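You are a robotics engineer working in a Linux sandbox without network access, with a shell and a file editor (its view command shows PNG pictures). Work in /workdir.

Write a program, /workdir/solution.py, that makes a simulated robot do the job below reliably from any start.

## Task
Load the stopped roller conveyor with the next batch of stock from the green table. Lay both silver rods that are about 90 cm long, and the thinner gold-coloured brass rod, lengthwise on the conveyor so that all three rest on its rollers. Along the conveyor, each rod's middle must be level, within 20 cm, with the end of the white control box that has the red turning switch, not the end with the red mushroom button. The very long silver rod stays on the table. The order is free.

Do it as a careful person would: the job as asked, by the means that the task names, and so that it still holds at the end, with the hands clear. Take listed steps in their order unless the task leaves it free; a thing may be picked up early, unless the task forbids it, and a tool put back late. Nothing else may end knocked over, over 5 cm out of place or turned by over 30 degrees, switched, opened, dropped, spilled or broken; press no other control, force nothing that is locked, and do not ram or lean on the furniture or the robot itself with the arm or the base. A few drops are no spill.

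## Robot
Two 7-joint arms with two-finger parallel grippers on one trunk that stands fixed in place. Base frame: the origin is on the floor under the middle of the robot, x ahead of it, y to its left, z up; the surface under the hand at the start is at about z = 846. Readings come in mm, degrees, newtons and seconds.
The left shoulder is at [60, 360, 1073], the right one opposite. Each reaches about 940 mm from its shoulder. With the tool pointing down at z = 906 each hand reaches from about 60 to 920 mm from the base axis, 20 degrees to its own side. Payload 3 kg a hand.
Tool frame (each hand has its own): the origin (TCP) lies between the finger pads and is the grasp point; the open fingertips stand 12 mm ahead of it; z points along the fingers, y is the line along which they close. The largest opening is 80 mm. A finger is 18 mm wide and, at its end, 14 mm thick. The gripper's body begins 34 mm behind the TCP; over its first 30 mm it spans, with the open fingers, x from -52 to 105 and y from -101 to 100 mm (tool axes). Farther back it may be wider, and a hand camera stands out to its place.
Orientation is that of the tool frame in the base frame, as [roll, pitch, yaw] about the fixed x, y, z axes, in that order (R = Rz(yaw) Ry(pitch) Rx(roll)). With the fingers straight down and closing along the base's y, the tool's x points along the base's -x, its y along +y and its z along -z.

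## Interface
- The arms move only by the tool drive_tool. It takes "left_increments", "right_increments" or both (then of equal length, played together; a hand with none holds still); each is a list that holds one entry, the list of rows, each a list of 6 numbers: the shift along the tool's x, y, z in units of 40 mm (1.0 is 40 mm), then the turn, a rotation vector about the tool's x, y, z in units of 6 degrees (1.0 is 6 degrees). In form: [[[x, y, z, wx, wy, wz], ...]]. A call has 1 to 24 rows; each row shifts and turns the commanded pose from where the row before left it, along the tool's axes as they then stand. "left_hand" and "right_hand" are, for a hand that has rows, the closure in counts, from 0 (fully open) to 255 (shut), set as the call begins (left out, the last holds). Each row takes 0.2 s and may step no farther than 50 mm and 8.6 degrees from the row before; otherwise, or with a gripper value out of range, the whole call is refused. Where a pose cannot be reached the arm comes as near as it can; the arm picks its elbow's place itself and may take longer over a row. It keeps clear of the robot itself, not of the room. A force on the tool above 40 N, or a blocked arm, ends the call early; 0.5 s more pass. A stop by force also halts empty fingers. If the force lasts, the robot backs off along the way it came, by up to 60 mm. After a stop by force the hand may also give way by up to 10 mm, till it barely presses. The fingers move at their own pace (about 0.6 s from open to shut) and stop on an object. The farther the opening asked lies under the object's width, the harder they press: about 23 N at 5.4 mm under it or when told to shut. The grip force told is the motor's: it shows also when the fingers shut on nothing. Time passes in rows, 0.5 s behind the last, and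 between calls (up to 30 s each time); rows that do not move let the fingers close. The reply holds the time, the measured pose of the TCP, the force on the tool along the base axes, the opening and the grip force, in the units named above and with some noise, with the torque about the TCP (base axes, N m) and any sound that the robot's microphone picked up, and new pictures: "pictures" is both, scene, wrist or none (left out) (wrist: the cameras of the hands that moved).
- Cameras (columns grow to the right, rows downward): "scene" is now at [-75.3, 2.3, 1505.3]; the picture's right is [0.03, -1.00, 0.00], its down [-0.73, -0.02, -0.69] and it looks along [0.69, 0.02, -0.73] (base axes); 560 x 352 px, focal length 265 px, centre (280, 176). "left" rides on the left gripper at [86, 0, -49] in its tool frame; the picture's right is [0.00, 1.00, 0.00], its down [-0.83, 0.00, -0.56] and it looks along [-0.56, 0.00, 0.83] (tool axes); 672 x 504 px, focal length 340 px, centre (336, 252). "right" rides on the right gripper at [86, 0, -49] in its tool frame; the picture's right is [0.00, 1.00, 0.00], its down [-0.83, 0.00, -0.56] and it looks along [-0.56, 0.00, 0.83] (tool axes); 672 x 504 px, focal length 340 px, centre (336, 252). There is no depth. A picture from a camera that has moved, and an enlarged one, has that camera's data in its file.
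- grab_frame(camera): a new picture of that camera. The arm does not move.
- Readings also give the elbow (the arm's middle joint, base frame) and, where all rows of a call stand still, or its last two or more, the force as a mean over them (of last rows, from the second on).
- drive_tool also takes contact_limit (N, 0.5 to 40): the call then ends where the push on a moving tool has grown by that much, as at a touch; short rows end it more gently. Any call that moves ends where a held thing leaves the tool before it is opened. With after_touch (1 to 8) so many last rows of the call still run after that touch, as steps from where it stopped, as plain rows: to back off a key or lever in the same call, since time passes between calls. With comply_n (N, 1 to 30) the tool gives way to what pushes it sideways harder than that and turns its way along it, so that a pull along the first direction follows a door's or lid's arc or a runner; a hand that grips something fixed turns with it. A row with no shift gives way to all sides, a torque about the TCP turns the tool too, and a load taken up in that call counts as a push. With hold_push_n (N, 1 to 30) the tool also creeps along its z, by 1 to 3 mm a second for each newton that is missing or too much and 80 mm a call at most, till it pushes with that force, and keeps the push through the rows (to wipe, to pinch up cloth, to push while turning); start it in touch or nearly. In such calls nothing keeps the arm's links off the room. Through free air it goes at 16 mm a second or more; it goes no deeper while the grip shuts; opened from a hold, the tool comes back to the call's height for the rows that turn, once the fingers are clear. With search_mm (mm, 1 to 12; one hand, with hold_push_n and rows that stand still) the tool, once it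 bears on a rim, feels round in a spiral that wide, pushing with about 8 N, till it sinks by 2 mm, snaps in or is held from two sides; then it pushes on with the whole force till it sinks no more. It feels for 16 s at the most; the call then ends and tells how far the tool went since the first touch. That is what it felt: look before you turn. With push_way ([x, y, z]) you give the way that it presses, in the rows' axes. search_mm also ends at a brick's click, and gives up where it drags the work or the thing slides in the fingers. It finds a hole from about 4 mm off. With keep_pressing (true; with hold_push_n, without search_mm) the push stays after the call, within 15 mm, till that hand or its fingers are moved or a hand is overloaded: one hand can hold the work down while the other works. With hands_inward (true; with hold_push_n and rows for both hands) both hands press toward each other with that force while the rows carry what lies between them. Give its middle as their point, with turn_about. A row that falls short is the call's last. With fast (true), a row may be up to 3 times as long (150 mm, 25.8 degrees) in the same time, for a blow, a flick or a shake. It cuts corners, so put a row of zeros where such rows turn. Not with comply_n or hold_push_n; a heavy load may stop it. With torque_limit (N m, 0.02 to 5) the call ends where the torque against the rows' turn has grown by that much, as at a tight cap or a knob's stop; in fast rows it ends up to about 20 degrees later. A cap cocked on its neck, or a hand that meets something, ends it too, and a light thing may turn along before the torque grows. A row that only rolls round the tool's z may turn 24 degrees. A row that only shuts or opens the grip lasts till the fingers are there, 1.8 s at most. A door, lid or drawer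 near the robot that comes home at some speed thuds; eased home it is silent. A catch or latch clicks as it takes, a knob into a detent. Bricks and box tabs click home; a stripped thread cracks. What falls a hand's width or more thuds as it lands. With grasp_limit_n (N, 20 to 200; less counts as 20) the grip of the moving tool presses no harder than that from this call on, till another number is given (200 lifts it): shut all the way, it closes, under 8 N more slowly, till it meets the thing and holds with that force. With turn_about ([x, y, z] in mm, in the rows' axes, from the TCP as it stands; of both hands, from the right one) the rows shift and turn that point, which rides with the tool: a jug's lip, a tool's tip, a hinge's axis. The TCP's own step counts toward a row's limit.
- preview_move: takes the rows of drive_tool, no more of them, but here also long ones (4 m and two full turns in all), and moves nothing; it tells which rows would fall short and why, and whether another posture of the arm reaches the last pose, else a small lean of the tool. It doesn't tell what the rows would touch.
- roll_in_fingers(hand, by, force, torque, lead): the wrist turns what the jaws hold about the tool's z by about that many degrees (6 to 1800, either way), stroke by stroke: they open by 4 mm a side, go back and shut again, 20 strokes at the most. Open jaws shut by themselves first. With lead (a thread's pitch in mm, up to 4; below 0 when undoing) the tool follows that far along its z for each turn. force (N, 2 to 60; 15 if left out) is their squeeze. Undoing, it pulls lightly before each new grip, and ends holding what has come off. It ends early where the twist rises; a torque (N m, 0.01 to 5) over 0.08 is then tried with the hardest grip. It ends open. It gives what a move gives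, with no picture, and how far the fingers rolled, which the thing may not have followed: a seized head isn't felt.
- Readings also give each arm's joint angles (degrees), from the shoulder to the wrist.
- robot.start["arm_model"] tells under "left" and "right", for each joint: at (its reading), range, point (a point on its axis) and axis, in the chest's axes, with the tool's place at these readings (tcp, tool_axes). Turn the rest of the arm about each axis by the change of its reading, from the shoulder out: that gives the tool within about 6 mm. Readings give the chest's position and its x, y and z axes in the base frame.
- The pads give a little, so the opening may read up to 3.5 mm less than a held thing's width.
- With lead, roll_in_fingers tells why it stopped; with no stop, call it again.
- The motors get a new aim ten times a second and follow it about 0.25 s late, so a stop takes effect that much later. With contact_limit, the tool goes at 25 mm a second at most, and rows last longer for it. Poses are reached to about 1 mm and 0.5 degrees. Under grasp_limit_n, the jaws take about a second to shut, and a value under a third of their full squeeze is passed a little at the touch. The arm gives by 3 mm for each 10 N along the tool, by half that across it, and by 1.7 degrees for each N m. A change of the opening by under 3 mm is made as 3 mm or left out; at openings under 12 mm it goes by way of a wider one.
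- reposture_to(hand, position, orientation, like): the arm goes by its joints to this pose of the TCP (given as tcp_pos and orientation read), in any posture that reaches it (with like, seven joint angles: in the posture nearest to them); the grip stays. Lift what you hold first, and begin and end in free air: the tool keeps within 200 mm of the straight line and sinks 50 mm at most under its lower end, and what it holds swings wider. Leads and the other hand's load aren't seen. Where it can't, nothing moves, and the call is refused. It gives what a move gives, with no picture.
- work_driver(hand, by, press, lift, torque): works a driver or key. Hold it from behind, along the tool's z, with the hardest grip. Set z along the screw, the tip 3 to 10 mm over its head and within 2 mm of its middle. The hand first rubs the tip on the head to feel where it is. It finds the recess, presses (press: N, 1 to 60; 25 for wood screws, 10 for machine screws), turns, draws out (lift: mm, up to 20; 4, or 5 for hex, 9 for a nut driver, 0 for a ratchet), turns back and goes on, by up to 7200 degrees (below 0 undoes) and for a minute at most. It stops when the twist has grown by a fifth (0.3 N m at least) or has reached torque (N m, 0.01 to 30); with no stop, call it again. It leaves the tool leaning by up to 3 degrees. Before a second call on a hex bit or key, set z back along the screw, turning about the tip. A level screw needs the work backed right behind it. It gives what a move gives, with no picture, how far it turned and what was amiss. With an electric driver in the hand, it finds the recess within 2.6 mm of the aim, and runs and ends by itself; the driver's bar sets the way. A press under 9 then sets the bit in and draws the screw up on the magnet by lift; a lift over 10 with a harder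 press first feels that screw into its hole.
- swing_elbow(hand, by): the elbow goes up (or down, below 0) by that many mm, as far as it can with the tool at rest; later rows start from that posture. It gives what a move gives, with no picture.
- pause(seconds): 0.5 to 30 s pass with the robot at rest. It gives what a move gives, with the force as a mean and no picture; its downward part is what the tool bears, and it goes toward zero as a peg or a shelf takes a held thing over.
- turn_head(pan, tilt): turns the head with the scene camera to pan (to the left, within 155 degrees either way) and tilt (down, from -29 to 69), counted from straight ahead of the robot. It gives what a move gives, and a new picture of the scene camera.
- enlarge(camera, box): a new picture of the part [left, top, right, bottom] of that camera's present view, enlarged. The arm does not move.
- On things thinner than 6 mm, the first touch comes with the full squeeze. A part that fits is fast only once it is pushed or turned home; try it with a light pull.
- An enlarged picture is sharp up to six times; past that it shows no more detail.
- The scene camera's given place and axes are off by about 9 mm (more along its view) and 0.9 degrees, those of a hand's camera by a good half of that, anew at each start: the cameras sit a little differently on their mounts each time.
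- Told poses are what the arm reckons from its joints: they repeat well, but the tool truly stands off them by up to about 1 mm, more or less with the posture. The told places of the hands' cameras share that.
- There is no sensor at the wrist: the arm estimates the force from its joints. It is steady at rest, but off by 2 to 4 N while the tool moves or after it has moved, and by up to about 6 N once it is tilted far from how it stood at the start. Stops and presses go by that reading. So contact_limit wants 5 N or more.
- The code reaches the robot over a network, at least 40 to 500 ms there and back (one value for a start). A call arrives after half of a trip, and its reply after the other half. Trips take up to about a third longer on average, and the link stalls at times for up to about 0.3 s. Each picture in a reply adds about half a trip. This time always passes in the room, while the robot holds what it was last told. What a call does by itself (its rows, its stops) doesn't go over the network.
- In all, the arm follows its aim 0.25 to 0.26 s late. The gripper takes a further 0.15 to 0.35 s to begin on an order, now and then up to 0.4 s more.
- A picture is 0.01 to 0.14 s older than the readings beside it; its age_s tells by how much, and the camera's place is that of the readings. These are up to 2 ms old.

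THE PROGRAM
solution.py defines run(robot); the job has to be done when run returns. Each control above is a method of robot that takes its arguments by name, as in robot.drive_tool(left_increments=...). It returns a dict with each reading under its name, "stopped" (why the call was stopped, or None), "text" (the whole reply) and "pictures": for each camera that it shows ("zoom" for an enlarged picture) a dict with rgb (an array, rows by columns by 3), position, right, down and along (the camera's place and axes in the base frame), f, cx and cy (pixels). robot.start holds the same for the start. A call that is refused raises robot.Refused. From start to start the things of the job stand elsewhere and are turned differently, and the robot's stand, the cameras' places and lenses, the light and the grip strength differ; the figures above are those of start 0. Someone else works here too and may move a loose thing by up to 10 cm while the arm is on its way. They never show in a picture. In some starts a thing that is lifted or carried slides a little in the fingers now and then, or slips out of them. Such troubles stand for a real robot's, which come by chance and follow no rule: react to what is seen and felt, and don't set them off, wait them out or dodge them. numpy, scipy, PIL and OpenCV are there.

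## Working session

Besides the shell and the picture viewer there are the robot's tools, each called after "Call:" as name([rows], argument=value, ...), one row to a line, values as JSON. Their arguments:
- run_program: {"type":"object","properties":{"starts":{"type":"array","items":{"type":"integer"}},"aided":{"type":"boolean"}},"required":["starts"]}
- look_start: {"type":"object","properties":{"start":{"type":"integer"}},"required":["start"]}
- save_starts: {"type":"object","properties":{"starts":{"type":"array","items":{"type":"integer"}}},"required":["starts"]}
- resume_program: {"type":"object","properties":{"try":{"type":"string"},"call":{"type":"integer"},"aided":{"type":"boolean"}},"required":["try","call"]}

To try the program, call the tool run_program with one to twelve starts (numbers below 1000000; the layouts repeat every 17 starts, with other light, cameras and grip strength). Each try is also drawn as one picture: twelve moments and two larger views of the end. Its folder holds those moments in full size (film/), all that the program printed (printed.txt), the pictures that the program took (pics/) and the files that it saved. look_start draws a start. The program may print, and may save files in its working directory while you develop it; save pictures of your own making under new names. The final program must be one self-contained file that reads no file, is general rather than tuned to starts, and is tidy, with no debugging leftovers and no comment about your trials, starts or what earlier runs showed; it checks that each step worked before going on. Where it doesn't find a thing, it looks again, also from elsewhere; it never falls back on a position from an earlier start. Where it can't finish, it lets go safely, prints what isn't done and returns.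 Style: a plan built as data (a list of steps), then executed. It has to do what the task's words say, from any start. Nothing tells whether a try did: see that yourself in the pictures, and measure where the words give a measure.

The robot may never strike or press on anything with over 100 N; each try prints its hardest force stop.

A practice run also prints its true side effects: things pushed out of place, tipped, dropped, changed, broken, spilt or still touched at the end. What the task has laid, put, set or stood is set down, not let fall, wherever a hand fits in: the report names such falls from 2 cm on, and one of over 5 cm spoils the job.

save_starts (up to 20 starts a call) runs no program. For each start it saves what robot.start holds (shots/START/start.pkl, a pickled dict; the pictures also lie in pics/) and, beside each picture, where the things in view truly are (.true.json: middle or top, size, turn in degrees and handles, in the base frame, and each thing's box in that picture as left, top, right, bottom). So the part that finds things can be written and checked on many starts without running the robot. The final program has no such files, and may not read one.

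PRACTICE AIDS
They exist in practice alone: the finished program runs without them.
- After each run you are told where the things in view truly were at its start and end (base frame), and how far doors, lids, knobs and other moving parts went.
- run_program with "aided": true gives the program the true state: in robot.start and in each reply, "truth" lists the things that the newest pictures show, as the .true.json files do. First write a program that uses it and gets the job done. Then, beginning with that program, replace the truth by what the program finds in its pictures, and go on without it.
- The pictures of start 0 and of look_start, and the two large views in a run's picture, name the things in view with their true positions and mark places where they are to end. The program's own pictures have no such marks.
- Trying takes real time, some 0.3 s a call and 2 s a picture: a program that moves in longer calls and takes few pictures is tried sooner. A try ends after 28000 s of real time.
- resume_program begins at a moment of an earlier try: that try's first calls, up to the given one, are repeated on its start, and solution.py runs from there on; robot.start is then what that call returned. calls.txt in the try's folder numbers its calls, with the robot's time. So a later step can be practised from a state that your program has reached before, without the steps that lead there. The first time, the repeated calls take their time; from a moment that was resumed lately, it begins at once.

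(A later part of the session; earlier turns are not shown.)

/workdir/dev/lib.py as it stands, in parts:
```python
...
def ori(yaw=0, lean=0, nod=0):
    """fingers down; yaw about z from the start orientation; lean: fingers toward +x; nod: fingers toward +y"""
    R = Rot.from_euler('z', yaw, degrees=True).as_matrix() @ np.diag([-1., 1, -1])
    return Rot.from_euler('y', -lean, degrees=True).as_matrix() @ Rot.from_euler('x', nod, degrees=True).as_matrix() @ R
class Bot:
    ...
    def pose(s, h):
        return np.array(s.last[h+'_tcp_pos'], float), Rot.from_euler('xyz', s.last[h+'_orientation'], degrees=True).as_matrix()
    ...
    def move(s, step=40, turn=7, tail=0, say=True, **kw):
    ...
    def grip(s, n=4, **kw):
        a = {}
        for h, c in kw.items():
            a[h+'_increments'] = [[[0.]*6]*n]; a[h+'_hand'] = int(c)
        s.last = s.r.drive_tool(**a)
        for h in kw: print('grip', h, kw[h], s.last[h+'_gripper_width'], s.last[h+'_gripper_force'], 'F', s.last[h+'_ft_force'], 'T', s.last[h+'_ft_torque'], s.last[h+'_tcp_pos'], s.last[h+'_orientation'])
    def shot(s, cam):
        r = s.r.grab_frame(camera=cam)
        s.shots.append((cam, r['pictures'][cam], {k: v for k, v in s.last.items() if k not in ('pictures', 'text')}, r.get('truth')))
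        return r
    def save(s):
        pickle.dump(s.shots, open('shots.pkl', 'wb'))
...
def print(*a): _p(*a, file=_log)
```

Call:
run_program(starts=[1,2,3,4,6,7,8,9], aided=true)

```text
start 1: the program ran to its end; ended at 100 s after 49 calls; force stops 0; side effects: none; picture: runs/008_start1/film.png
truly, at the start (base frame, mm): short silver rod middle [730.0, 140.0, 870.0], turned 0.0 degrees; roller conveyor top [425.0, -150.0, 850.0], turned 0.0 degrees; short silver rod middle [815.0, 140.0, 870.0], turned 0.0 degrees; brass rod middle [632.0, -304.0, 862.0], turned -178.0 degrees; red power switch middle [620.0, 195.0, 911.0], turned to 90.0 degrees (shut 0.0, open 90.0); conveyor roller middle [425.0, -286.0, 825.0], turned to 0.0 degrees (shut 0.0, open 360.0); black direction switch middle [620.0, 265.0, 912.0], turned to 0.0 degrees (shut 0.0, open 60.0); green start button middle [620.0, 330.0, 906.0], slid to -0.0 (shut 0.0, open 5.0); conveyor roller middle [425.0, -88.0, 825.0], turned to 0.0 degrees (shut 0.0, open 360.0); conveyor roller middle [425.0, -484.0, 825.0], turned to 0.0 degrees (shut 0.0, open 360.0); black stop button middle [620.0, 395.0, 906.0], slid to -0.0 (shut 0.0, open 5.0); conveyor roller middle [425.0, 109.0, 825.0], turned to 0.0 degrees (shut 0.0, open 360.0); long silver rod middle [890.0, -150.0, 870.0], turned 0.0 degrees; blue index button middle [620.0, 465.0, 906.0], slid to -0.0 (shut 0.0, open 5.0); conveyor roller middle [425.0, 307.0, 825.0], turned to 0.0 degrees (shut 0.0, open 360.0)
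truly, at the end (base frame, mm): short silver rod middle [369.0, 140.0, 870.0], turned 0.0 degrees; roller conveyor top [425.0, -150.0, 850.0], turned 0.0 degrees; short silver rod middle [482.0, 141.0, 870.0], turned 0.0 degrees; brass rod middle [425.0, 90.0, 862.0], turned 180.0 degrees; red emergency stop middle [620.0, 535.0, 927.0], slid to 0.0 (shut 0.0, open 8.0); black stop button middle [620.0, 395.0, 906.0], slid to -0.0 (shut 0.0, open 5.0); green start button middle [620.0, 330.0, 906.0], slid to -0.0 (shut 0.0, open 5.0); conveyor roller middle [425.0, -484.0, 825.0], turned to 0.0 degrees (shut 0.0, open 360.0); conveyor roller middle [425.0, 505.0, 825.0], turned to -0.2 degrees (shut 0.0, open 360.0); black direction switch middle [620.0, 265.0, 912.0], turned to 0.0 degrees (shut 0.0, open 60.0); conveyor roller middle [425.0, 307.0, 825.0], turned to 0.0 degrees (shut 0.0, open 360.0); conveyor roller middle [425.0, -286.0, 825.0], turned to 0.0 degrees (shut 0.0, open 360.0); conveyor roller middle [425.0, -682.0, 825.0], turned to 0.0 degrees (shut 0.0, open 360.0); rubber stamp middle [600.0, 730.0, 889.0], turned 90.0 degrees; conveyor roller middle [425.0, 702.0, 825.0], turned to 0.0 degrees (shut 0.0, open 360.0); red power switch middle [620.0, 195.0, 911.0], turned to 90.0 degrees (shut 0.0, open 90.0)
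truly, parts that move: red power switch turns from 0 (shut) to 90 (open) degrees: 90 at the start, 90 to 90 on the way, 90 at the end; conveyor roller turns from 0 (shut) to 360 (open) degrees: 0 at the start, 0 to 0 on the way, 0 at the end; black direction switch turns from 0 (shut) to 60 (open) degrees: 0 at the start, 0 to 0 on the way, 0 at the end; green start button slides from 0 (shut) to 5 (open) mm: -0 at the start, -0 to -0 on the way, -0 at the end; conveyor roller turns from 0 (shut) to 360 (open) degrees: 0 at the start, 0 to 0 on the way, 0 at the end; conveyor roller turns from 0 (shut) to 360 (open) degrees: 0 at the start, 0 to 0 on the way, 0 at the end; black stop button slides from 0 (shut) to 5 (open) mm: -0 at the start, -0 to -0 on the way, -0 at the end; conveyor roller turns from 0 (shut) to 360 (open) degrees: 0 at the start, 0 to 0.1 on the way, 0.1 at the end

start 2: the program crashed; ended at 5 s after 3 calls; force stops 0; side effects: none; picture: runs/008_start2/film.png
truly, at the start (base frame, mm): short silver rod middle [730.0, 40.0, 870.0], turned 0.0 degrees; roller conveyor top [425.0, -250.0, 850.0], turned 0.0 degrees; short silver rod middle [815.0, 40.0, 870.0], turned 0.0 degrees; brass rod middle [639.0, -564.0, 862.0], turned -178.0 degrees; red power switch middle [620.0, 95.0, 911.0], turned to 90.0 degrees (shut 0.0, open 90.0); black direction switch middle [620.0, 165.0, 912.0], turned to 0.0 degrees (shut 0.0, open 60.0); green start button middle [620.0, 230.0, 906.0], slid to -0.0 (shut 0.0, open 5.0); black stop button middle [620.0, 295.0, 906.0], slid to -0.0 (shut 0.0, open 5.0); conveyor roller middle [425.0, 9.0, 825.0], turned to 0.0 degrees (shut 0.0, open 360.0); conveyor roller middle [425.0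, 207.0, 825.0], turned to 0.0 degrees (shut 0.0, open 360.0); blue index button middle [620.0, 365.0, 906.0], slid to -0.0 (shut 0.0, open 5.0); conveyor roller middle [425.0, -386.0, 825.0], turned to 0.0 degrees (shut 0.0, open 360.0); red emergency stop middle [620.0, 435.0, 927.0], slid to 0.0 (shut 0.0, open 8.0); conveyor roller middle [425.0, -584.0, 825.0], turned to 0.0 degrees (shut 0.0, open 360.0); conveyor roller middle [425.0, -188.0, 825.0], turned to 0.0 degrees (shut 0.0, open 360.0); conveyor roller middle [425.0, 405.0, 825.0], turned to 0.0 degrees (shut 0.0, open 360.0)
truly, at the end (base frame, mm): short silver rod middle [730.0, 40.0, 870.0], turned 0.0 degrees; roller conveyor top [425.0, -250.0, 850.0], turned 0.0 degrees; short silver rod middle [815.0, 40.0, 870.0], turned 0.0 degrees; brass rod middle [639.0, -564.0, 862.0], turned -178.0 degrees; red emergency stop middle [620.0, 435.0, 927.0], slid to 0.0 (shut 0.0, open 8.0); blue index button middle [620.0, 365.0, 906.0], slid to -0.0 (shut 0.0, open 5.0); conveyor roller middle [425.0, 405.0, 825.0], turned to 0.0 degrees (shut 0.0, open 360.0); rubber stamp middle [600.0, 630.0, 889.0], turned 90.0 degrees; black stop button middle [620.0, 295.0, 906.0], slid to -0.0 (shut 0.0, open 5.0); conveyor roller middle [425.0, -386.0, 825.0], turned to 0.0 degrees (shut 0.0, open 360.0); conveyor roller middle [425.0, -584.0, 825.0], turned to 0.0 degrees (shut 0.0, open 360.0); conveyor roller middle [425.0, 602.0, 825.0], turned to 0.0 degrees (shut 0.0, open 360.0); green start button middle [620.0, 230.0, 906.0], slid to -0.0 (shut 0.0, open 5.0)
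truly, parts that move: red power switch turns from 0 (shut) to 90 (open) degrees: 90 at the start, 90 to 90 on the way, 90 at the end; black direction switch turns from 0 (shut) to 60 (open) degrees: 0 at the start, 0 to 0 on the way, 0 at the end; green start button slides from 0 (shut) to 5 (open) mm: -0 at the start, -0 to -0 on the way, -0 at the end; black stop button slides from 0 (shut) to 5 (open) mm: -0 at the start, -0 to -0 on the way, -0 at the end; conveyor roller turns from 0 (shut) to 360 (open) degrees: 0 at the start, 0 to 0 on the way, 0 at the end; conveyor roller turns from 0 (shut) to 360 (open) degrees: 0 at the start, 0 to 0 on the way, 0 at the end; blue index button slides from 0 (shut) to 5 (open) mm: -0 at the start, -0 to -0 on the way, -0 at the end; conveyor roller turns from 0 (shut) to 360 (open) degrees: 0 at the start, 0 to 0 on the way, 0 at the end
Traceback (most recent call last):
  File "solution.py", line 69, in run
    goal = [t for t in T if t['name'] == 'black direction switch'][0]['centre'][1]-115
           ~~~~~~~~~~~~~~~~~~~~~~~~~~~~~~~~~~~~~~~~~~~~~~~~~~~~~~~^^^
IndexError: list index out of range

start 3: the program ran to its end; ended at 92 s after 50 calls; force stops 0; side effects: none; picture: runs/008_start3/film.png
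truly, at the start (base frame, mm): short silver rod middle [730.0, 90.0, 870.0], turned 0.0 degrees; roller conveyor top [425.0, -200.0, 850.0], turned 0.0 degrees; short silver rod middle [815.0, 90.0, 870.0], turned 0.0 degrees; brass rod middle [612.0, -537.0, 862.0], turned 179.0 degrees; red emergency stop middle [620.0, 485.0, 927.0], slid to 0.0 (shut 0.0, open 8.0); conveyor roller middle [425.0, 652.0, 825.0], turned to 0.0 degrees (shut 0.0, open 360.0); conveyor roller middle [425.0, 455.0, 825.0], turned to 0.0 degrees (shut 0.0, open 360.0); rubber stamp middle [600.0, 680.0, 889.0], turned 90.0 degrees; blue index button middle [620.0, 415.0, 906.0], slid to -0.0 (shut 0.0, open 5.0); conveyor roller middle [425.0, -336.0, 825.0], turned to 0.0 degrees (shut 0.0, open 360.0); conveyor roller middle [425.0, -534.0, 825.0], turned to 0.0 degrees (shut 0.0, open 360.0); black stop button middle [620.0, 345.0, 906.0], slid to -0.0 (shut 0.0, open 5.0); green start button middle [620.0, 280.0, 906.0], slid to -0.0 (shut 0.0, open 5.0); conveyor roller middle [425.0, 850.0, 825.0], turned to 0.0 degrees (shut 0.0, open 360.0); conveyor roller middle [425.0, -138.0, 825.0], turned to 0.0 degrees (shut 0.0, open 360.0); conveyor roller middle [425.0, 257.0, 825.0], turned to 0.0 degrees (shut 0.0, open 360.0)
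truly, at the end (base frame, mm): short silver rod middle [369.0, 90.0, 870.0], turned 0.0 degrees; roller conveyor top [425.0, -200.0, 850.0], turned 0.0 degrees; short silver rod middle [481.0, 90.0, 870.0], turned 0.0 degrees; brass rod middle [425.0, 40.0, 862.0], turned 180.0 degrees; red emergency stop middle [620.0, 485.0, 927.0], slid to 0.0 (shut 0.0, open 8.0); blue index button middle [620.0, 415.0, 906.0], slid to -0.0 (shut 0.0, open 5.0); black stop button middle [620.0, 345.0, 906.0], slid to -0.0 (shut 0.0, open 5.0); conveyor roller middle [425.0, 455.0, 825.0], turned to -0.0 degrees (shut 0.0, open 360.0); conveyor roller middle [425.0, -534.0, 825.0], turned to 0.0 degrees (shut 0.0, open 360.0); green start button middle [620.0, 280.0, 906.0], slid to -0.0 (shut 0.0, open 5.0); conveyor roller middle [425.0, -336.0, 825.0], turned to -0.0 degrees (shut 0.0, open 360.0); rubber stamp middle [600.0, 680.0, 889.0], turned 90.0 degrees; conveyor roller middle [425.0, 652.0, 825.0], turned to 0.0 degrees (shut 0.0, open 360.0); black direction switch middle [620.0, 215.0, 912.0], turned to 0.0 degrees (shut 0.0, open 60.0); conveyor roller middle [425.0, 257.0, 825.0], turned to -0.0 degrees (shut 0.0, open 360.0)
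truly, parts that move: red emergency stop slides from 0 (shut) to 8 (open) mm: 0 at the start, 0 to 0 on the way, 0 at the end; conveyor roller turns from 0 (shut) to 360 (open) degrees: 0 at the start, 0 to 0 on the way, 0 at the end; conveyor roller turns from 0 (shut) to 360 (open) degrees: 0 at the start, 0 to 0 on the way, -0 at the end; blue index button slides from 0 (shut) to 5 (open) mm: -0 at the start, -0 to -0 on the way, -0 at the end; conveyor roller turns from 0 (shut) to 360 (open) degrees: 0 at the start, -0.1 to 0 on the way, -0 at the end; conveyor roller turns from 0 (shut) to 360 (open) degrees: 0 at the start, 0 to 0 on the way, 0 at the end; black stop button slides from 0 (shut) to 5 (open) mm: -0 at the start, -0 to -0 on the way, -0 at the end; green start button slides from 0 (shut) to 5 (open) mm: -0 at the start, -0 to -0 on the way, -0 at the end

start 4: the program ran to its end; ended at 109 s after 49 calls; force stops 1, the hardest at 40 N; side effects: none; picture: runs/008_start4/film.png
truly, at the start (base frame, mm): short silver rod middle [730.0, 90.0, 870.0], turned 0.0 degrees; roller conveyor top [425.0, -200.0, 850.0], turned 0.0 degrees; short silver rod middle [815.0, 90.0, 870.0], turned 0.0 degrees; brass rod middle [619.0, -379.0, 862.0], turned -177.0 degrees; red power switch middle [620.0, 145.0, 911.0], turned to 90.0 degrees (shut 0.0, open 90.0); black direction switch middle [620.0, 215.0, 912.0], turned to 0.0 degrees (shut 0.0, open 60.0); green start button middle [620.0, 280.0, 906.0], slid to -0.0 (shut 0.0, open 5.0); black stop button middle [620.0, 345.0, 906.0], slid to -0.0 (shut 0.0, open 5.0); conveyor roller middle [425.0, -336.0, 825.0], turned to 0.0 degrees (shut 0.0, open 360.0); blue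 index button middle [620.0, 415.0, 906.0], slid to -0.0 (shut 0.0, open 5.0); conveyor roller middle [425.0, -138.0, 825.0], turned to 0.0 degrees (shut 0.0, open 360.0); conveyor roller middle [425.0, -534.0, 825.0], turned to 0.0 degrees (shut 0.0, open 360.0); red emergency stop middle [620.0, 485.0, 927.0], slid to 0.0 (shut 0.0, open 8.0); conveyor roller middle [425.0, 257.0, 825.0], turned to 0.0 degrees (shut 0.0, open 360.0); conveyor roller middle [425.0, 59.0, 825.0], turned to 0.0 degrees (shut 0.0, open 360.0)
truly, at the end (base frame, mm): short silver rod middle [369.0, 90.0, 870.0], turned 0.0 degrees; roller conveyor top [425.0, -200.0, 850.0], turned 0.0 degrees; short silver rod middle [482.0, 90.0, 870.0], turned 0.0 degrees; brass rod middle [424.0, 39.0, 862.0], turned 180.0 degrees; red emergency stop middle [620.0, 485.0, 927.0], slid to 0.0 (shut 0.0, open 8.0); blue index button middle [620.0, 415.0, 906.0], slid to -0.0 (shut 0.0, open 5.0); black stop button middle [620.0, 345.0, 906.0], slid to -0.0 (shut 0.0, open 5.0); conveyor roller middle [425.0, 455.0, 825.0], turned to -0.4 degrees (shut 0.0, open 360.0); conveyor roller middle [425.0, -534.0, 825.0], turned to 0.0 degrees (shut 0.0, open 360.0); green start button middle [620.0, 280.0, 906.0], slid to -0.0 (shut 0.0, open 5.0); conveyor roller middle [425.0, -336.0, 825.0], turned to 0.1 degrees (shut 0.0, open 360.0); rubber stamp middle [600.0, 680.0, 889.0], turned 90.0 degrees; conveyor roller middle [425.0, 652.0, 825.0], turned to 0.0 degrees (shut 0.0, open 360.0); black direction switch middle [620.0, 215.0, 912.0], turned to 0.0 degrees (shut 0.0, open 60.0); conveyor roller middle [425.0, 257.0, 825.0], turned to 0.1 degrees (shut 0.0, open 360.0)
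truly, parts that move: red power switch turns from 0 (shut) to 90 (open) degrees: 90 at the start, 90 to 90 on the way, 90 at the end; black direction switch turns from 0 (shut) to 60 (open) degrees: 0 at the start, 0 to 0 on the way, 0 at the end; green start button slides from 0 (shut) to 5 (open) mm: -0 at the start, -0 to -0 on the way, -0 at the end; black stop button slides from 0 (shut) to 5 (open) mm: -0 at the start, -0 to -0 on the way, -0 at the end; conveyor roller turns from 0 (shut) to 360 (open) degrees: 0 at the start, 0 to 0.2 on the way, 0.1 at the end; blue index button slides from 0 (shut) to 5 (open) mm: -0 at the start, -0 to -0 on the way, -0 at the end; conveyor roller turns from 0 (shut) to 360 (open) degrees: 0 at the start, 0 to 0.1 on the way, 0.1 at the end; conveyor roller turns from 0 (shut) to 360 (open) degrees: 0 at the start, 0 to 0 on the way, 0 at the end

start 6: the program ran to its end; ended at 103 s after 49 calls; force stops 0; side effects: none; picture: runs/008_start6/film.png
truly, at the start (base frame, mm): short silver rod middle [730.0, 90.0, 870.0], turned 0.0 degrees; roller conveyor top [425.0, -200.0, 850.0], turned 0.0 degrees; short silver rod middle [815.0, 90.0, 870.0], turned 0.0 degrees; brass rod middle [596.0, -345.0, 862.0], turned -2.0 degrees; red power switch middle [620.0, 145.0, 911.0], turned to 90.0 degrees (shut 0.0, open 90.0); black direction switch middle [620.0, 215.0, 912.0], turned to 0.0 degrees (shut 0.0, open 60.0); conveyor roller middle [425.0, -336.0, 825.0], turned to 0.0 degrees (shut 0.0, open 360.0); green start button middle [620.0, 280.0, 906.0], slid to -0.0 (shut 0.0, open 5.0); conveyor roller middle [425.0, -138.0, 825.0], turned to 0.0 degrees (shut 0.0, open 360.0);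 black stop button middle [620.0, 345.0, 906.0], slid to -0.0 (shut 0.0, open 5.0); conveyor roller middle [425.0, 59.0, 825.0], turned to 0.0 degrees (shut 0.0, open 360.0); conveyor roller middle [425.0, 257.0, 825.0], turned to 0.0 degrees (shut 0.0, open 360.0); conveyor roller middle [425.0, -534.0, 825.0], turned to 0.0 degrees (shut 0.0, open 360.0); blue index button middle [620.0, 415.0, 906.0], slid to -0.0 (shut 0.0, open 5.0); red emergency stop middle [620.0, 485.0, 927.0], slid to 0.0 (shut 0.0, open 8.0)
truly, at the end (base frame, mm): short silver rod middle [369.0, 91.0, 870.0], turned 0.0 degrees; roller conveyor top [425.0, -200.0, 850.0], turned 0.0 degrees; short silver rod middle [482.0, 91.0, 870.0], turned 0.0 degrees; brass rod middle [425.0, 40.0, 862.0], turned 0.0 degrees; red emergency stop middle [620.0, 485.0, 927.0], slid to 0.0 (shut 0.0, open 8.0); black stop button middle [620.0, 345.0, 906.0], slid to -0.0 (shut 0.0, open 5.0); conveyor roller middle [425.0, 455.0, 825.0], turned to -0.0 degrees (shut 0.0, open 360.0); conveyor roller middle [425.0, -534.0, 825.0], turned to 0.0 degrees (shut 0.0, open 360.0); green start button middle [620.0, 280.0, 906.0], slid to -0.0 (shut 0.0, open 5.0); conveyor roller middle [425.0, -336.0, 825.0], turned to 0.0 degrees (shut 0.0, open 360.0); rubber stamp middle [600.0, 680.0, 889.0], turned 90.0 degrees; conveyor roller middle [425.0, 652.0, 825.0], turned to 0.0 degrees (shut 0.0, open 360.0); black direction switch middle [620.0, 215.0, 912.0], turned to 0.0 degrees (shut 0.0, open 60.0); conveyor roller middle [425.0, 257.0, 825.0], turned to 0.0 degrees (shut 0.0, open 360.0)
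truly, parts that move: red power switch turns from 0 (shut) to 90 (open) degrees: 90 at the start, 90 to 90 on the way, 90 at the end; black direction switch turns from 0 (shut) to 60 (open) degrees: 0 at the start, 0 to 0 on the way, 0 at the end; conveyor roller turns from 0 (shut) to 360 (open) degrees: 0 at the start, 0 to 0 on the way, 0 at the end; green start button slides from 0 (shut) to 5 (open) mm: -0 at the start, -0 to -0 on the way, -0 at the end; conveyor roller turns from 0 (shut) to 360 (open) degrees: 0 at the start, 0 to 0 on the way, -0 at the end; black stop button slides from 0 (shut) to 5 (open) mm: -0 at the start, -0 to -0 on the way, -0 at the end; conveyor roller turns from 0 (shut) to 360 (open) degrees: 0 at the start, 0 to 0.1 on the way, 0.1 at the end; conveyor roller turns from 0 (shut) to 360 (open) degrees: 0 at the start, 0 to 0 on the way, 0 at the end

start 7: the program ran to its end; ended at 97 s after 49 calls; force stops 0; side effects: none; picture: runs/008_start7/film.png
truly, at the start (base frame, mm): short silver rod middle [680.0, 140.0, 870.0], turned 0.0 degrees; roller conveyor top [375.0, -150.0, 850.0], turned 0.0 degrees; short silver rod middle [765.0, 140.0, 870.0], turned 0.0 degrees; brass rod middle [543.0, -318.0, 862.0], turned 2.0 degrees; red power switch middle [570.0, 195.0, 911.0], turned to 90.0 degrees (shut 0.0, open 90.0); black direction switch middle [570.0, 265.0, 912.0], turned to 0.0 degrees (shut 0.0, open 60.0); green start button middle [570.0, 330.0, 906.0], slid to -0.0 (shut 0.0, open 5.0); black stop button middle [570.0, 395.0, 906.0], slid to -0.0 (shut 0.0, open 5.0); conveyor roller middle [375.0, -286.0, 825.0], turned to 0.0 degrees (shut 0.0, open 360.0); blue index button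 middle [570.0, 465.0, 906.0], slid to -0.0 (shut 0.0, open 5.0); conveyor roller middle [375.0, 109.0, 825.0], turned to 0.0 degrees (shut 0.0, open 360.0); conveyor roller middle [375.0, 307.0, 825.0], turned to 0.0 degrees (shut 0.0, open 360.0); red emergency stop middle [570.0, 535.0, 927.0], slid to 0.0 (shut 0.0, open 8.0); conveyor roller middle [375.0, -484.0, 825.0], turned to 0.0 degrees (shut 0.0, open 360.0); conveyor roller middle [375.0, -88.0, 825.0], turned to 0.0 degrees (shut 0.0, open 360.0)
truly, at the end (base frame, mm): short silver rod middle [319.0, 140.0, 870.0], turned 0.0 degrees; roller conveyor top [375.0, -150.0, 850.0], turned 0.0 degrees; short silver rod middle [431.0, 140.0, 870.0], turned 0.0 degrees; brass rod middle [376.0, 90.0, 862.0], turned 0.0 degrees; red emergency stop middle [570.0, 535.0, 927.0], slid to 0.0 (shut 0.0, open 8.0); blue index button middle [570.0, 465.0, 906.0], slid to -0.0 (shut 0.0, open 5.0); black stop button middle [570.0, 395.0, 906.0], slid to -0.0 (shut 0.0, open 5.0); green start button middle [570.0, 330.0, 906.0], slid to -0.0 (shut 0.0, open 5.0); black direction switch middle [570.0, 265.0, 912.0], turned to 0.0 degrees (shut 0.0, open 60.0); conveyor roller middle [375.0, -484.0, 825.0], turned to 0.0 degrees (shut 0.0, open 360.0); conveyor roller middle [375.0, 505.0, 825.0], turned to -0.0 degrees (shut 0.0, open 360.0); conveyor roller middle [375.0, 307.0, 825.0], turned to 0.1 degrees (shut 0.0, open 360.0); rubber stamp middle [550.0, 730.0, 889.0], turned 90.0 degrees; red power switch middle [570.0, 195.0, 911.0], turned to 90.0 degrees (shut 0.0, open 90.0); conveyor roller middle [375.0, -286.0, 825.0], turned to 0.1 degrees (shut 0.0, open 360.0); conveyor roller middle [375.0, -682.0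, 825.0], turned to 0.0 degrees (shut 0.0, open 360.0)
truly, parts that move: red power switch turns from 0 (shut) to 90 (open) degrees: 90 at the start, 90 to 90 on the way, 90 at the end; black direction switch turns from 0 (shut) to 60 (open) degrees: 0 at the start, 0 to 0 on the way, 0 at the end; green start button slides from 0 (shut) to 5 (open) mm: -0 at the start, -0 to -0 on the way, -0 at the end; black stop button slides from 0 (shut) to 5 (open) mm: -0 at the start, -0 to -0 on the way, -0 at the end; conveyor roller turns from 0 (shut) to 360 (open) degrees: 0 at the start, 0 to 0.1 on the way, 0.1 at the end; blue index button slides from 0 (shut) to 5 (open) mm: -0 at the start, -0 to -0 on the way, -0 at the end; conveyor roller turns from 0 (shut) to 360 (open) degrees: 0 at the start, 0 to 0.1 on the way, 0.1 at the end; conveyor roller turns from 0 (shut) to 360 (open) degrees: 0 at the start, 0 to 0.1 on the way, 0.1 at the end

start 8: the program crashed; ended at 6 s after 3 calls; force stops 0; side effects: none; picture: runs/008_start8/film.png
truly, at the start (base frame, mm): short silver rod middle [730.0, 40.0, 870.0], turned 0.0 degrees; roller conveyor top [425.0, -250.0, 850.0], turned 0.0 degrees; short silver rod middle [796.0, -40.0, 870.0], turned -179.0 degrees; brass rod middle [647.0, -560.0, 862.0], turned -3.0 degrees; red power switch middle [620.0, 95.0, 911.0], turned to 90.0 degrees (shut 0.0, open 90.0); conveyor roller middle [425.0, -386.0, 825.0], turned to 0.0 degrees (shut 0.0, open 360.0); black direction switch middle [620.0, 165.0, 912.0], turned to 0.0 degrees (shut 0.0, open 60.0); conveyor roller middle [425.0, 9.0, 825.0], turned to 0.0 degrees (shut 0.0, open 360.0); conveyor roller middle [425.0, -584.0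, 825.0], turned to 0.0 degrees (shut 0.0, open 360.0); green start button middle [620.0, 230.0, 906.0], slid to -0.0 (shut 0.0, open 5.0); conveyor roller middle [425.0, -188.0, 825.0], turned to 0.0 degrees (shut 0.0, open 360.0); conveyor roller middle [425.0, 207.0, 825.0], turned to 0.0 degrees (shut 0.0, open 360.0); black stop button middle [620.0, 295.0, 906.0], slid to -0.0 (shut 0.0, open 5.0); conveyor roller middle [425.0, -782.0, 825.0], turned to 0.0 degrees (shut 0.0, open 360.0); blue index button middle [620.0, 365.0, 906.0], slid to -0.0 (shut 0.0, open 5.0)
truly, at the end (base frame, mm): short silver rod middle [730.0, 40.0, 870.0], turned 0.0 degrees; roller conveyor top [425.0, -250.0, 850.0], turned 0.0 degrees; short silver rod middle [796.0, -40.0, 870.0], turned -179.0 degrees; brass rod middle [647.0, -560.0, 862.0], turned -3.0 degrees; red emergency stop middle [620.0, 435.0, 927.0], slid to 0.0 (shut 0.0, open 8.0); blue index button middle [620.0, 365.0, 906.0], slid to -0.0 (shut 0.0, open 5.0); conveyor roller middle [425.0, 405.0, 825.0], turned to 0.0 degrees (shut 0.0, open 360.0); rubber stamp middle [600.0, 630.0, 889.0], turned 90.0 degrees; black stop button middle [620.0, 295.0, 906.0], slid to -0.0 (shut 0.0, open 5.0); conveyor roller middle [425.0, -386.0, 825.0], turned to 0.0 degrees (shut 0.0, open 360.0); conveyor roller middle [425.0, -584.0, 825.0], turned to 0.0 degrees (shut 0.0, open 360.0); conveyor roller middle [425.0, 602.0, 825.0], turned to 0.0 degrees (shut 0.0, open 360.0); green start button middle [620.0, 230.0, 906.0], slid to -0.0 (shut 0.0, open 5.0)
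truly, parts that move: red power switch turns from 0 (shut) to 90 (open) degrees: 90 at the start, 90 to 90 on the way, 90 at the end; conveyor roller turns from 0 (shut) to 360 (open) degrees: 0 at the start, 0 to 0 on the way, 0 at the end; black direction switch turns from 0 (shut) to 60 (open) degrees: 0 at the start, 0 to 0 on the way, 0 at the end; conveyor roller turns from 0 (shut) to 360 (open) degrees: 0 at the start, 0 to 0 on the way, 0 at the end; conveyor roller turns from 0 (shut) to 360 (open) degrees: 0 at the start, 0 to 0 on the way, 0 at the end; green start button slides from 0 (shut) to 5 (open) mm: -0 at the start, -0 to -0 on the way, -0 at the end; conveyor roller turns from 0 (shut) to 360 (open) degrees: 0 at the start, 0 to 0 on the way, 0 at the end; conveyor roller turns from 0 (shut) to 360 (open) degrees: 0 at the start, 0 to 0 on the way, 0 at the end
Traceback (most recent call last):
  File "solution.py", line 69, in run
    goal = [t for t in T if t['name'] == 'black direction switch'][0]['centre'][1]-115
           ~~~~~~~~~~~~~~~~~~~~~~~~~~~~~~~~~~~~~~~~~~~~~~~~~~~~~~~^^^
IndexError: list index out of range

start 9: the program ran to its end; ended at 114 s after 50 calls; force stops 0; side effects: none; picture: runs/008_start9/film.png
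truly, at the start (base frame, mm): short silver rod middle [750.0, 158.0, 870.0], turned 179.0 degrees; roller conveyor top [425.0, -150.0, 850.0], turned 0.0 degrees; short silver rod middle [815.0, 140.0, 870.0], turned 0.0 degrees; brass rod middle [653.0, -389.0, 862.0], turned 178.0 degrees; red power switch middle [620.0, 195.0, 911.0], turned to 90.0 degrees (shut 0.0, open 90.0); black direction switch middle [620.0, 265.0, 912.0], turned to 0.0 degrees (shut 0.0, open 60.0); green start button middle [620.0, 330.0, 906.0], slid to -0.0 (shut 0.0, open 5.0); conveyor roller middle [425.0, -286.0, 825.0], turned to 0.0 degrees (shut 0.0, open 360.0); black stop button middle [620.0, 395.0, 906.0], slid to -0.0 (shut 0.0, open 5.0); conveyor roller middle [425.0, 109.0, 825.0], turned to 0.0 degrees (shut 0.0, open 360.0); conveyor roller middle [425.0, -484.0, 825.0], turned to 0.0 degrees (shut 0.0, open 360.0); conveyor roller middle [425.0, 307.0, 825.0], turned to 0.0 degrees (shut 0.0, open 360.0); conveyor roller middle [425.0, -88.0, 825.0], turned to 0.0 degrees (shut 0.0, open 360.0); blue index button middle [620.0, 465.0, 906.0], slid to -0.0 (shut 0.0, open 5.0); long silver rod middle [890.0, -150.0, 870.0], turned 0.0 degrees
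truly, at the end (base frame, mm): short silver rod middle [370.0, 160.0, 870.0], turned 180.0 degrees; roller conveyor top [425.0, -150.0, 850.0], turned 0.0 degrees; short silver rod middle [481.0, 140.0, 870.0], turned 0.0 degrees; brass rod middle [425.0, 90.0, 862.0], turned -180.0 degrees; red emergency stop middle [620.0, 535.0, 927.0], slid to 0.0 (shut 0.0, open 8.0); blue index button middle [620.0, 465.0, 906.0], slid to -0.0 (shut 0.0, open 5.0); black stop button middle [620.0, 395.0, 906.0], slid to -0.0 (shut 0.0, open 5.0); green start button middle [620.0, 330.0, 906.0], slid to -0.0 (shut 0.0, open 5.0); conveyor roller middle [425.0, -484.0, 825.0], turned to 0.0 degrees (shut 0.0, open 360.0); conveyor roller middle [425.0, 505.0, 825.0], turned to -0.5 degrees (shut 0.0, open 360.0); black direction switch middle [620.0, 265.0, 912.0], turned to 0.0 degrees (shut 0.0, open 60.0); conveyor roller middle [425.0, 307.0, 825.0], turned to 0.0 degrees (shut 0.0, open 360.0); conveyor roller middle [425.0, -286.0, 825.0], turned to 0.0 degrees (shut 0.0, open 360.0); conveyor roller middle [425.0, -682.0, 825.0], turned to 0.0 degrees (shut 0.0, open 360.0); rubber stamp middle [600.0, 730.0, 889.0], turned 90.0 degrees; conveyor roller middle [425.0, 702.0, 825.0], turned to 0.0 degrees (shut 0.0, open 360.0)
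truly, parts that move: red power switch turns from 0 (shut) to 90 (open) degrees: 90 at the start, 90 to 90 on the way, 90 at the end; black direction switch turns from 0 (shut) to 60 (open) degrees: 0 at the start, 0 to 0 on the way, 0 at the end; green start button slides from 0 (shut) to 5 (open) mm: -0 at the start, -0 to -0 on the way, -0 at the end; conveyor roller turns from 0 (shut) to 360 (open) degrees: 0 at the start, 0 to 0 on the way, 0 at the end; black stop button slides from 0 (shut) to 5 (open) mm: -0 at the start, -0 to -0 on the way, -0 at the end; conveyor roller turns from 0 (shut) to 360 (open) degrees: 0 at the start, 0 to 0.1 on the way, 0 at the end; conveyor roller turns from 0 (shut) to 360 (open) degrees: 0 at the start, 0 to 0 on the way, 0 at the end; conveyor roller turns from 0 (shut) to 360 (open) degrees: 0 at the start, 0 to 0.1 on the way, 0 at the end
```

```bash
cd /workdir; grep -H "MOVED\|LOST\|stopped" runs/008_start*/log.txt | cut -c1-330; python3 - <<'EOF'
import pickle,glob
for f in sorted(glob.glob('runs/00[68]*/shots.pkl')):
    S=pickle.load(open(f,'rb')); print(f[5:16],end=' ')
    for c,p,l,T in S:
        for t in T:
            if 'rod' in t['name'] and t['centre'][2]>890 and c=='scene': print(t['name'][:5],t['centre'],t['tilt'],round(l['right_gripper_force']),end='; ')
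    print()
EOF
```

```text
runs/008_start4/log.txt:t 67.6 left to [369.  55. 872.] err [ 0.3 -0.6  8.3] [-0.2  0.  -0.1] F [-0.4, 1.3, -3.5] T [-0.38, -0.17, 0.1] w 39.8 23.5 q [31.7, 1.8, 12.9, 150.0, -0.6, 28.1, -45.1] stopped in row 10 (left hand): the force on the tool passed its limit at 40 N (the readings are from after the stop); the commanded pose
runs/008_start4/log.txt:t 67.6 right to [ 369. -290.  872.] err [ 0.2 -1.  -1. ] [-0.1 -0.1  0. ] F [0.1, 3.5, -1.2] T [-0.77, 0.11, -0.15] w 39.8 24.1 q [27.5, -14.6, -18.4, 171.0, -12.0, 23.2, -69.3] stopped in row 10 (left hand): the force on the tool passed its limit at 40 N (the readings are from after the stop); the comman
006_start10 brass [428.0, 89.0, 897.0] 0 30; short [368.0, 140.0, 973.0] 0 30; short [480.0, 140.0, 977.0] 0 30; 
006_start13 brass [474.0, 91.0, 903.0] 0 38; short [417.0, 138.0, 968.0] 1 38; 
006_start5/ brass [425.0, 41.0, 902.0] 0 24; short [369.0, 159.0, 977.0] 0 24; short [481.0, 91.0, 977.0] 0 24; 
008_start1/ brass [426.0, 88.0, 900.0] 0 23; short [369.0, 140.0, 972.0] 1 23; short [482.0, 141.0, 972.0] 1 23; 
008_start3/ brass [422.0, 41.0, 899.0] 0 40; short [369.0, 90.0, 977.0] 0 40; short [481.0, 89.0, 977.0] 0 40; 
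008_start4/ brass [426.0, 40.0, 898.0] 0 24; short [369.0, 91.0, 972.0] 1 25; short [480.0, 91.0, 977.0] 0 24; 
008_start6/ brass [425.0, 39.0, 902.0] 0 44; short [369.0, 91.0, 978.0] 0 44; short [480.0, 93.0, 977.0] 0 44; 
008_start7/ brass [375.0, 89.0, 902.0] 0 24; short [319.0, 139.0, 979.0] 0 23; short [431.0, 141.0, 977.0] 0 24; 
008_start9/ brass [426.0, 90.0, 898.0] 1 32; short [370.0, 160.0, 977.0] 0 32; short [481.0, 140.0, 976.0] 0 32; 
```

```bash
cd /workdir; cat > dev/e5.py <<'EOF'
def cnt(w): return int(round(255*(1-w/80.2)))
def run(robot):
    b = Bot(robot)
    def brass(cam):
        r = b.shot(cam)
        t = [t for t in r['truth'] if t['name'] == 'brass rod']
        if not t: return None
        t = t[0]; p, R = b.pose('right')
        print('  t', b.last['t'], 'tcp', p, 'rel', np.array(t['centre'])-p, t['yaw'], t['tilt'], t['foot_top_z'], 'w', b.last['right_gripper_width'], b.last['right_gripper_force'], b.last['right_ft_force'][2], b.last['stopped'], [l for l in b.last['text'].split('\n') if 'sound' in l or 'hear' in l])
        return t
    b.move(left=([450, 480, 1200], ori(-90)), right=([450, -480, 1200], ori(90)), say=False)
    T = b.shot('scene')['truth']
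    cx = [t for t in T if t['name'] == 'roller conveyor'][0]['top'][0]
    t = [t for t in T if t['name'] == 'brass rod'][0]
    c = np.array(t['centre'], float); yaw = (t['yaw']+90) % 180-90
    b.move(right=(c+[0, 0, 60], ori(90+yaw)), right_hand=cnt(31), say=False, tail=2)
    b.move(right=(c+[0, 0, 2], ori(90+yaw)), contact_limit=8, say=False)
    b.grip(right=255, n=6); brass('right')
    path = [c+[0, 0, 12], c+[0, 0, 30], c+[0, 0, 60], c+[0, 0, 110], [(cx+c[0])/2, c[1], 972], [cx, c[1], 972], [cx, c[1], 910]]+[[cx, y, 910] for y in (-300, -150, 0, -150, -300, -450, -300, -150, 0)]
    for p in path:
        b.move(right=(p, ori(90+yaw)), step=20, say=False, tail=2); brass('right')
        if b.last['stopped']: break
    b.last = robot.pause(seconds=20); brass('right')
    b.save()
EOF
cat dev/lib.py dev/e5.py > solution.py
```

```text
(no output)
```

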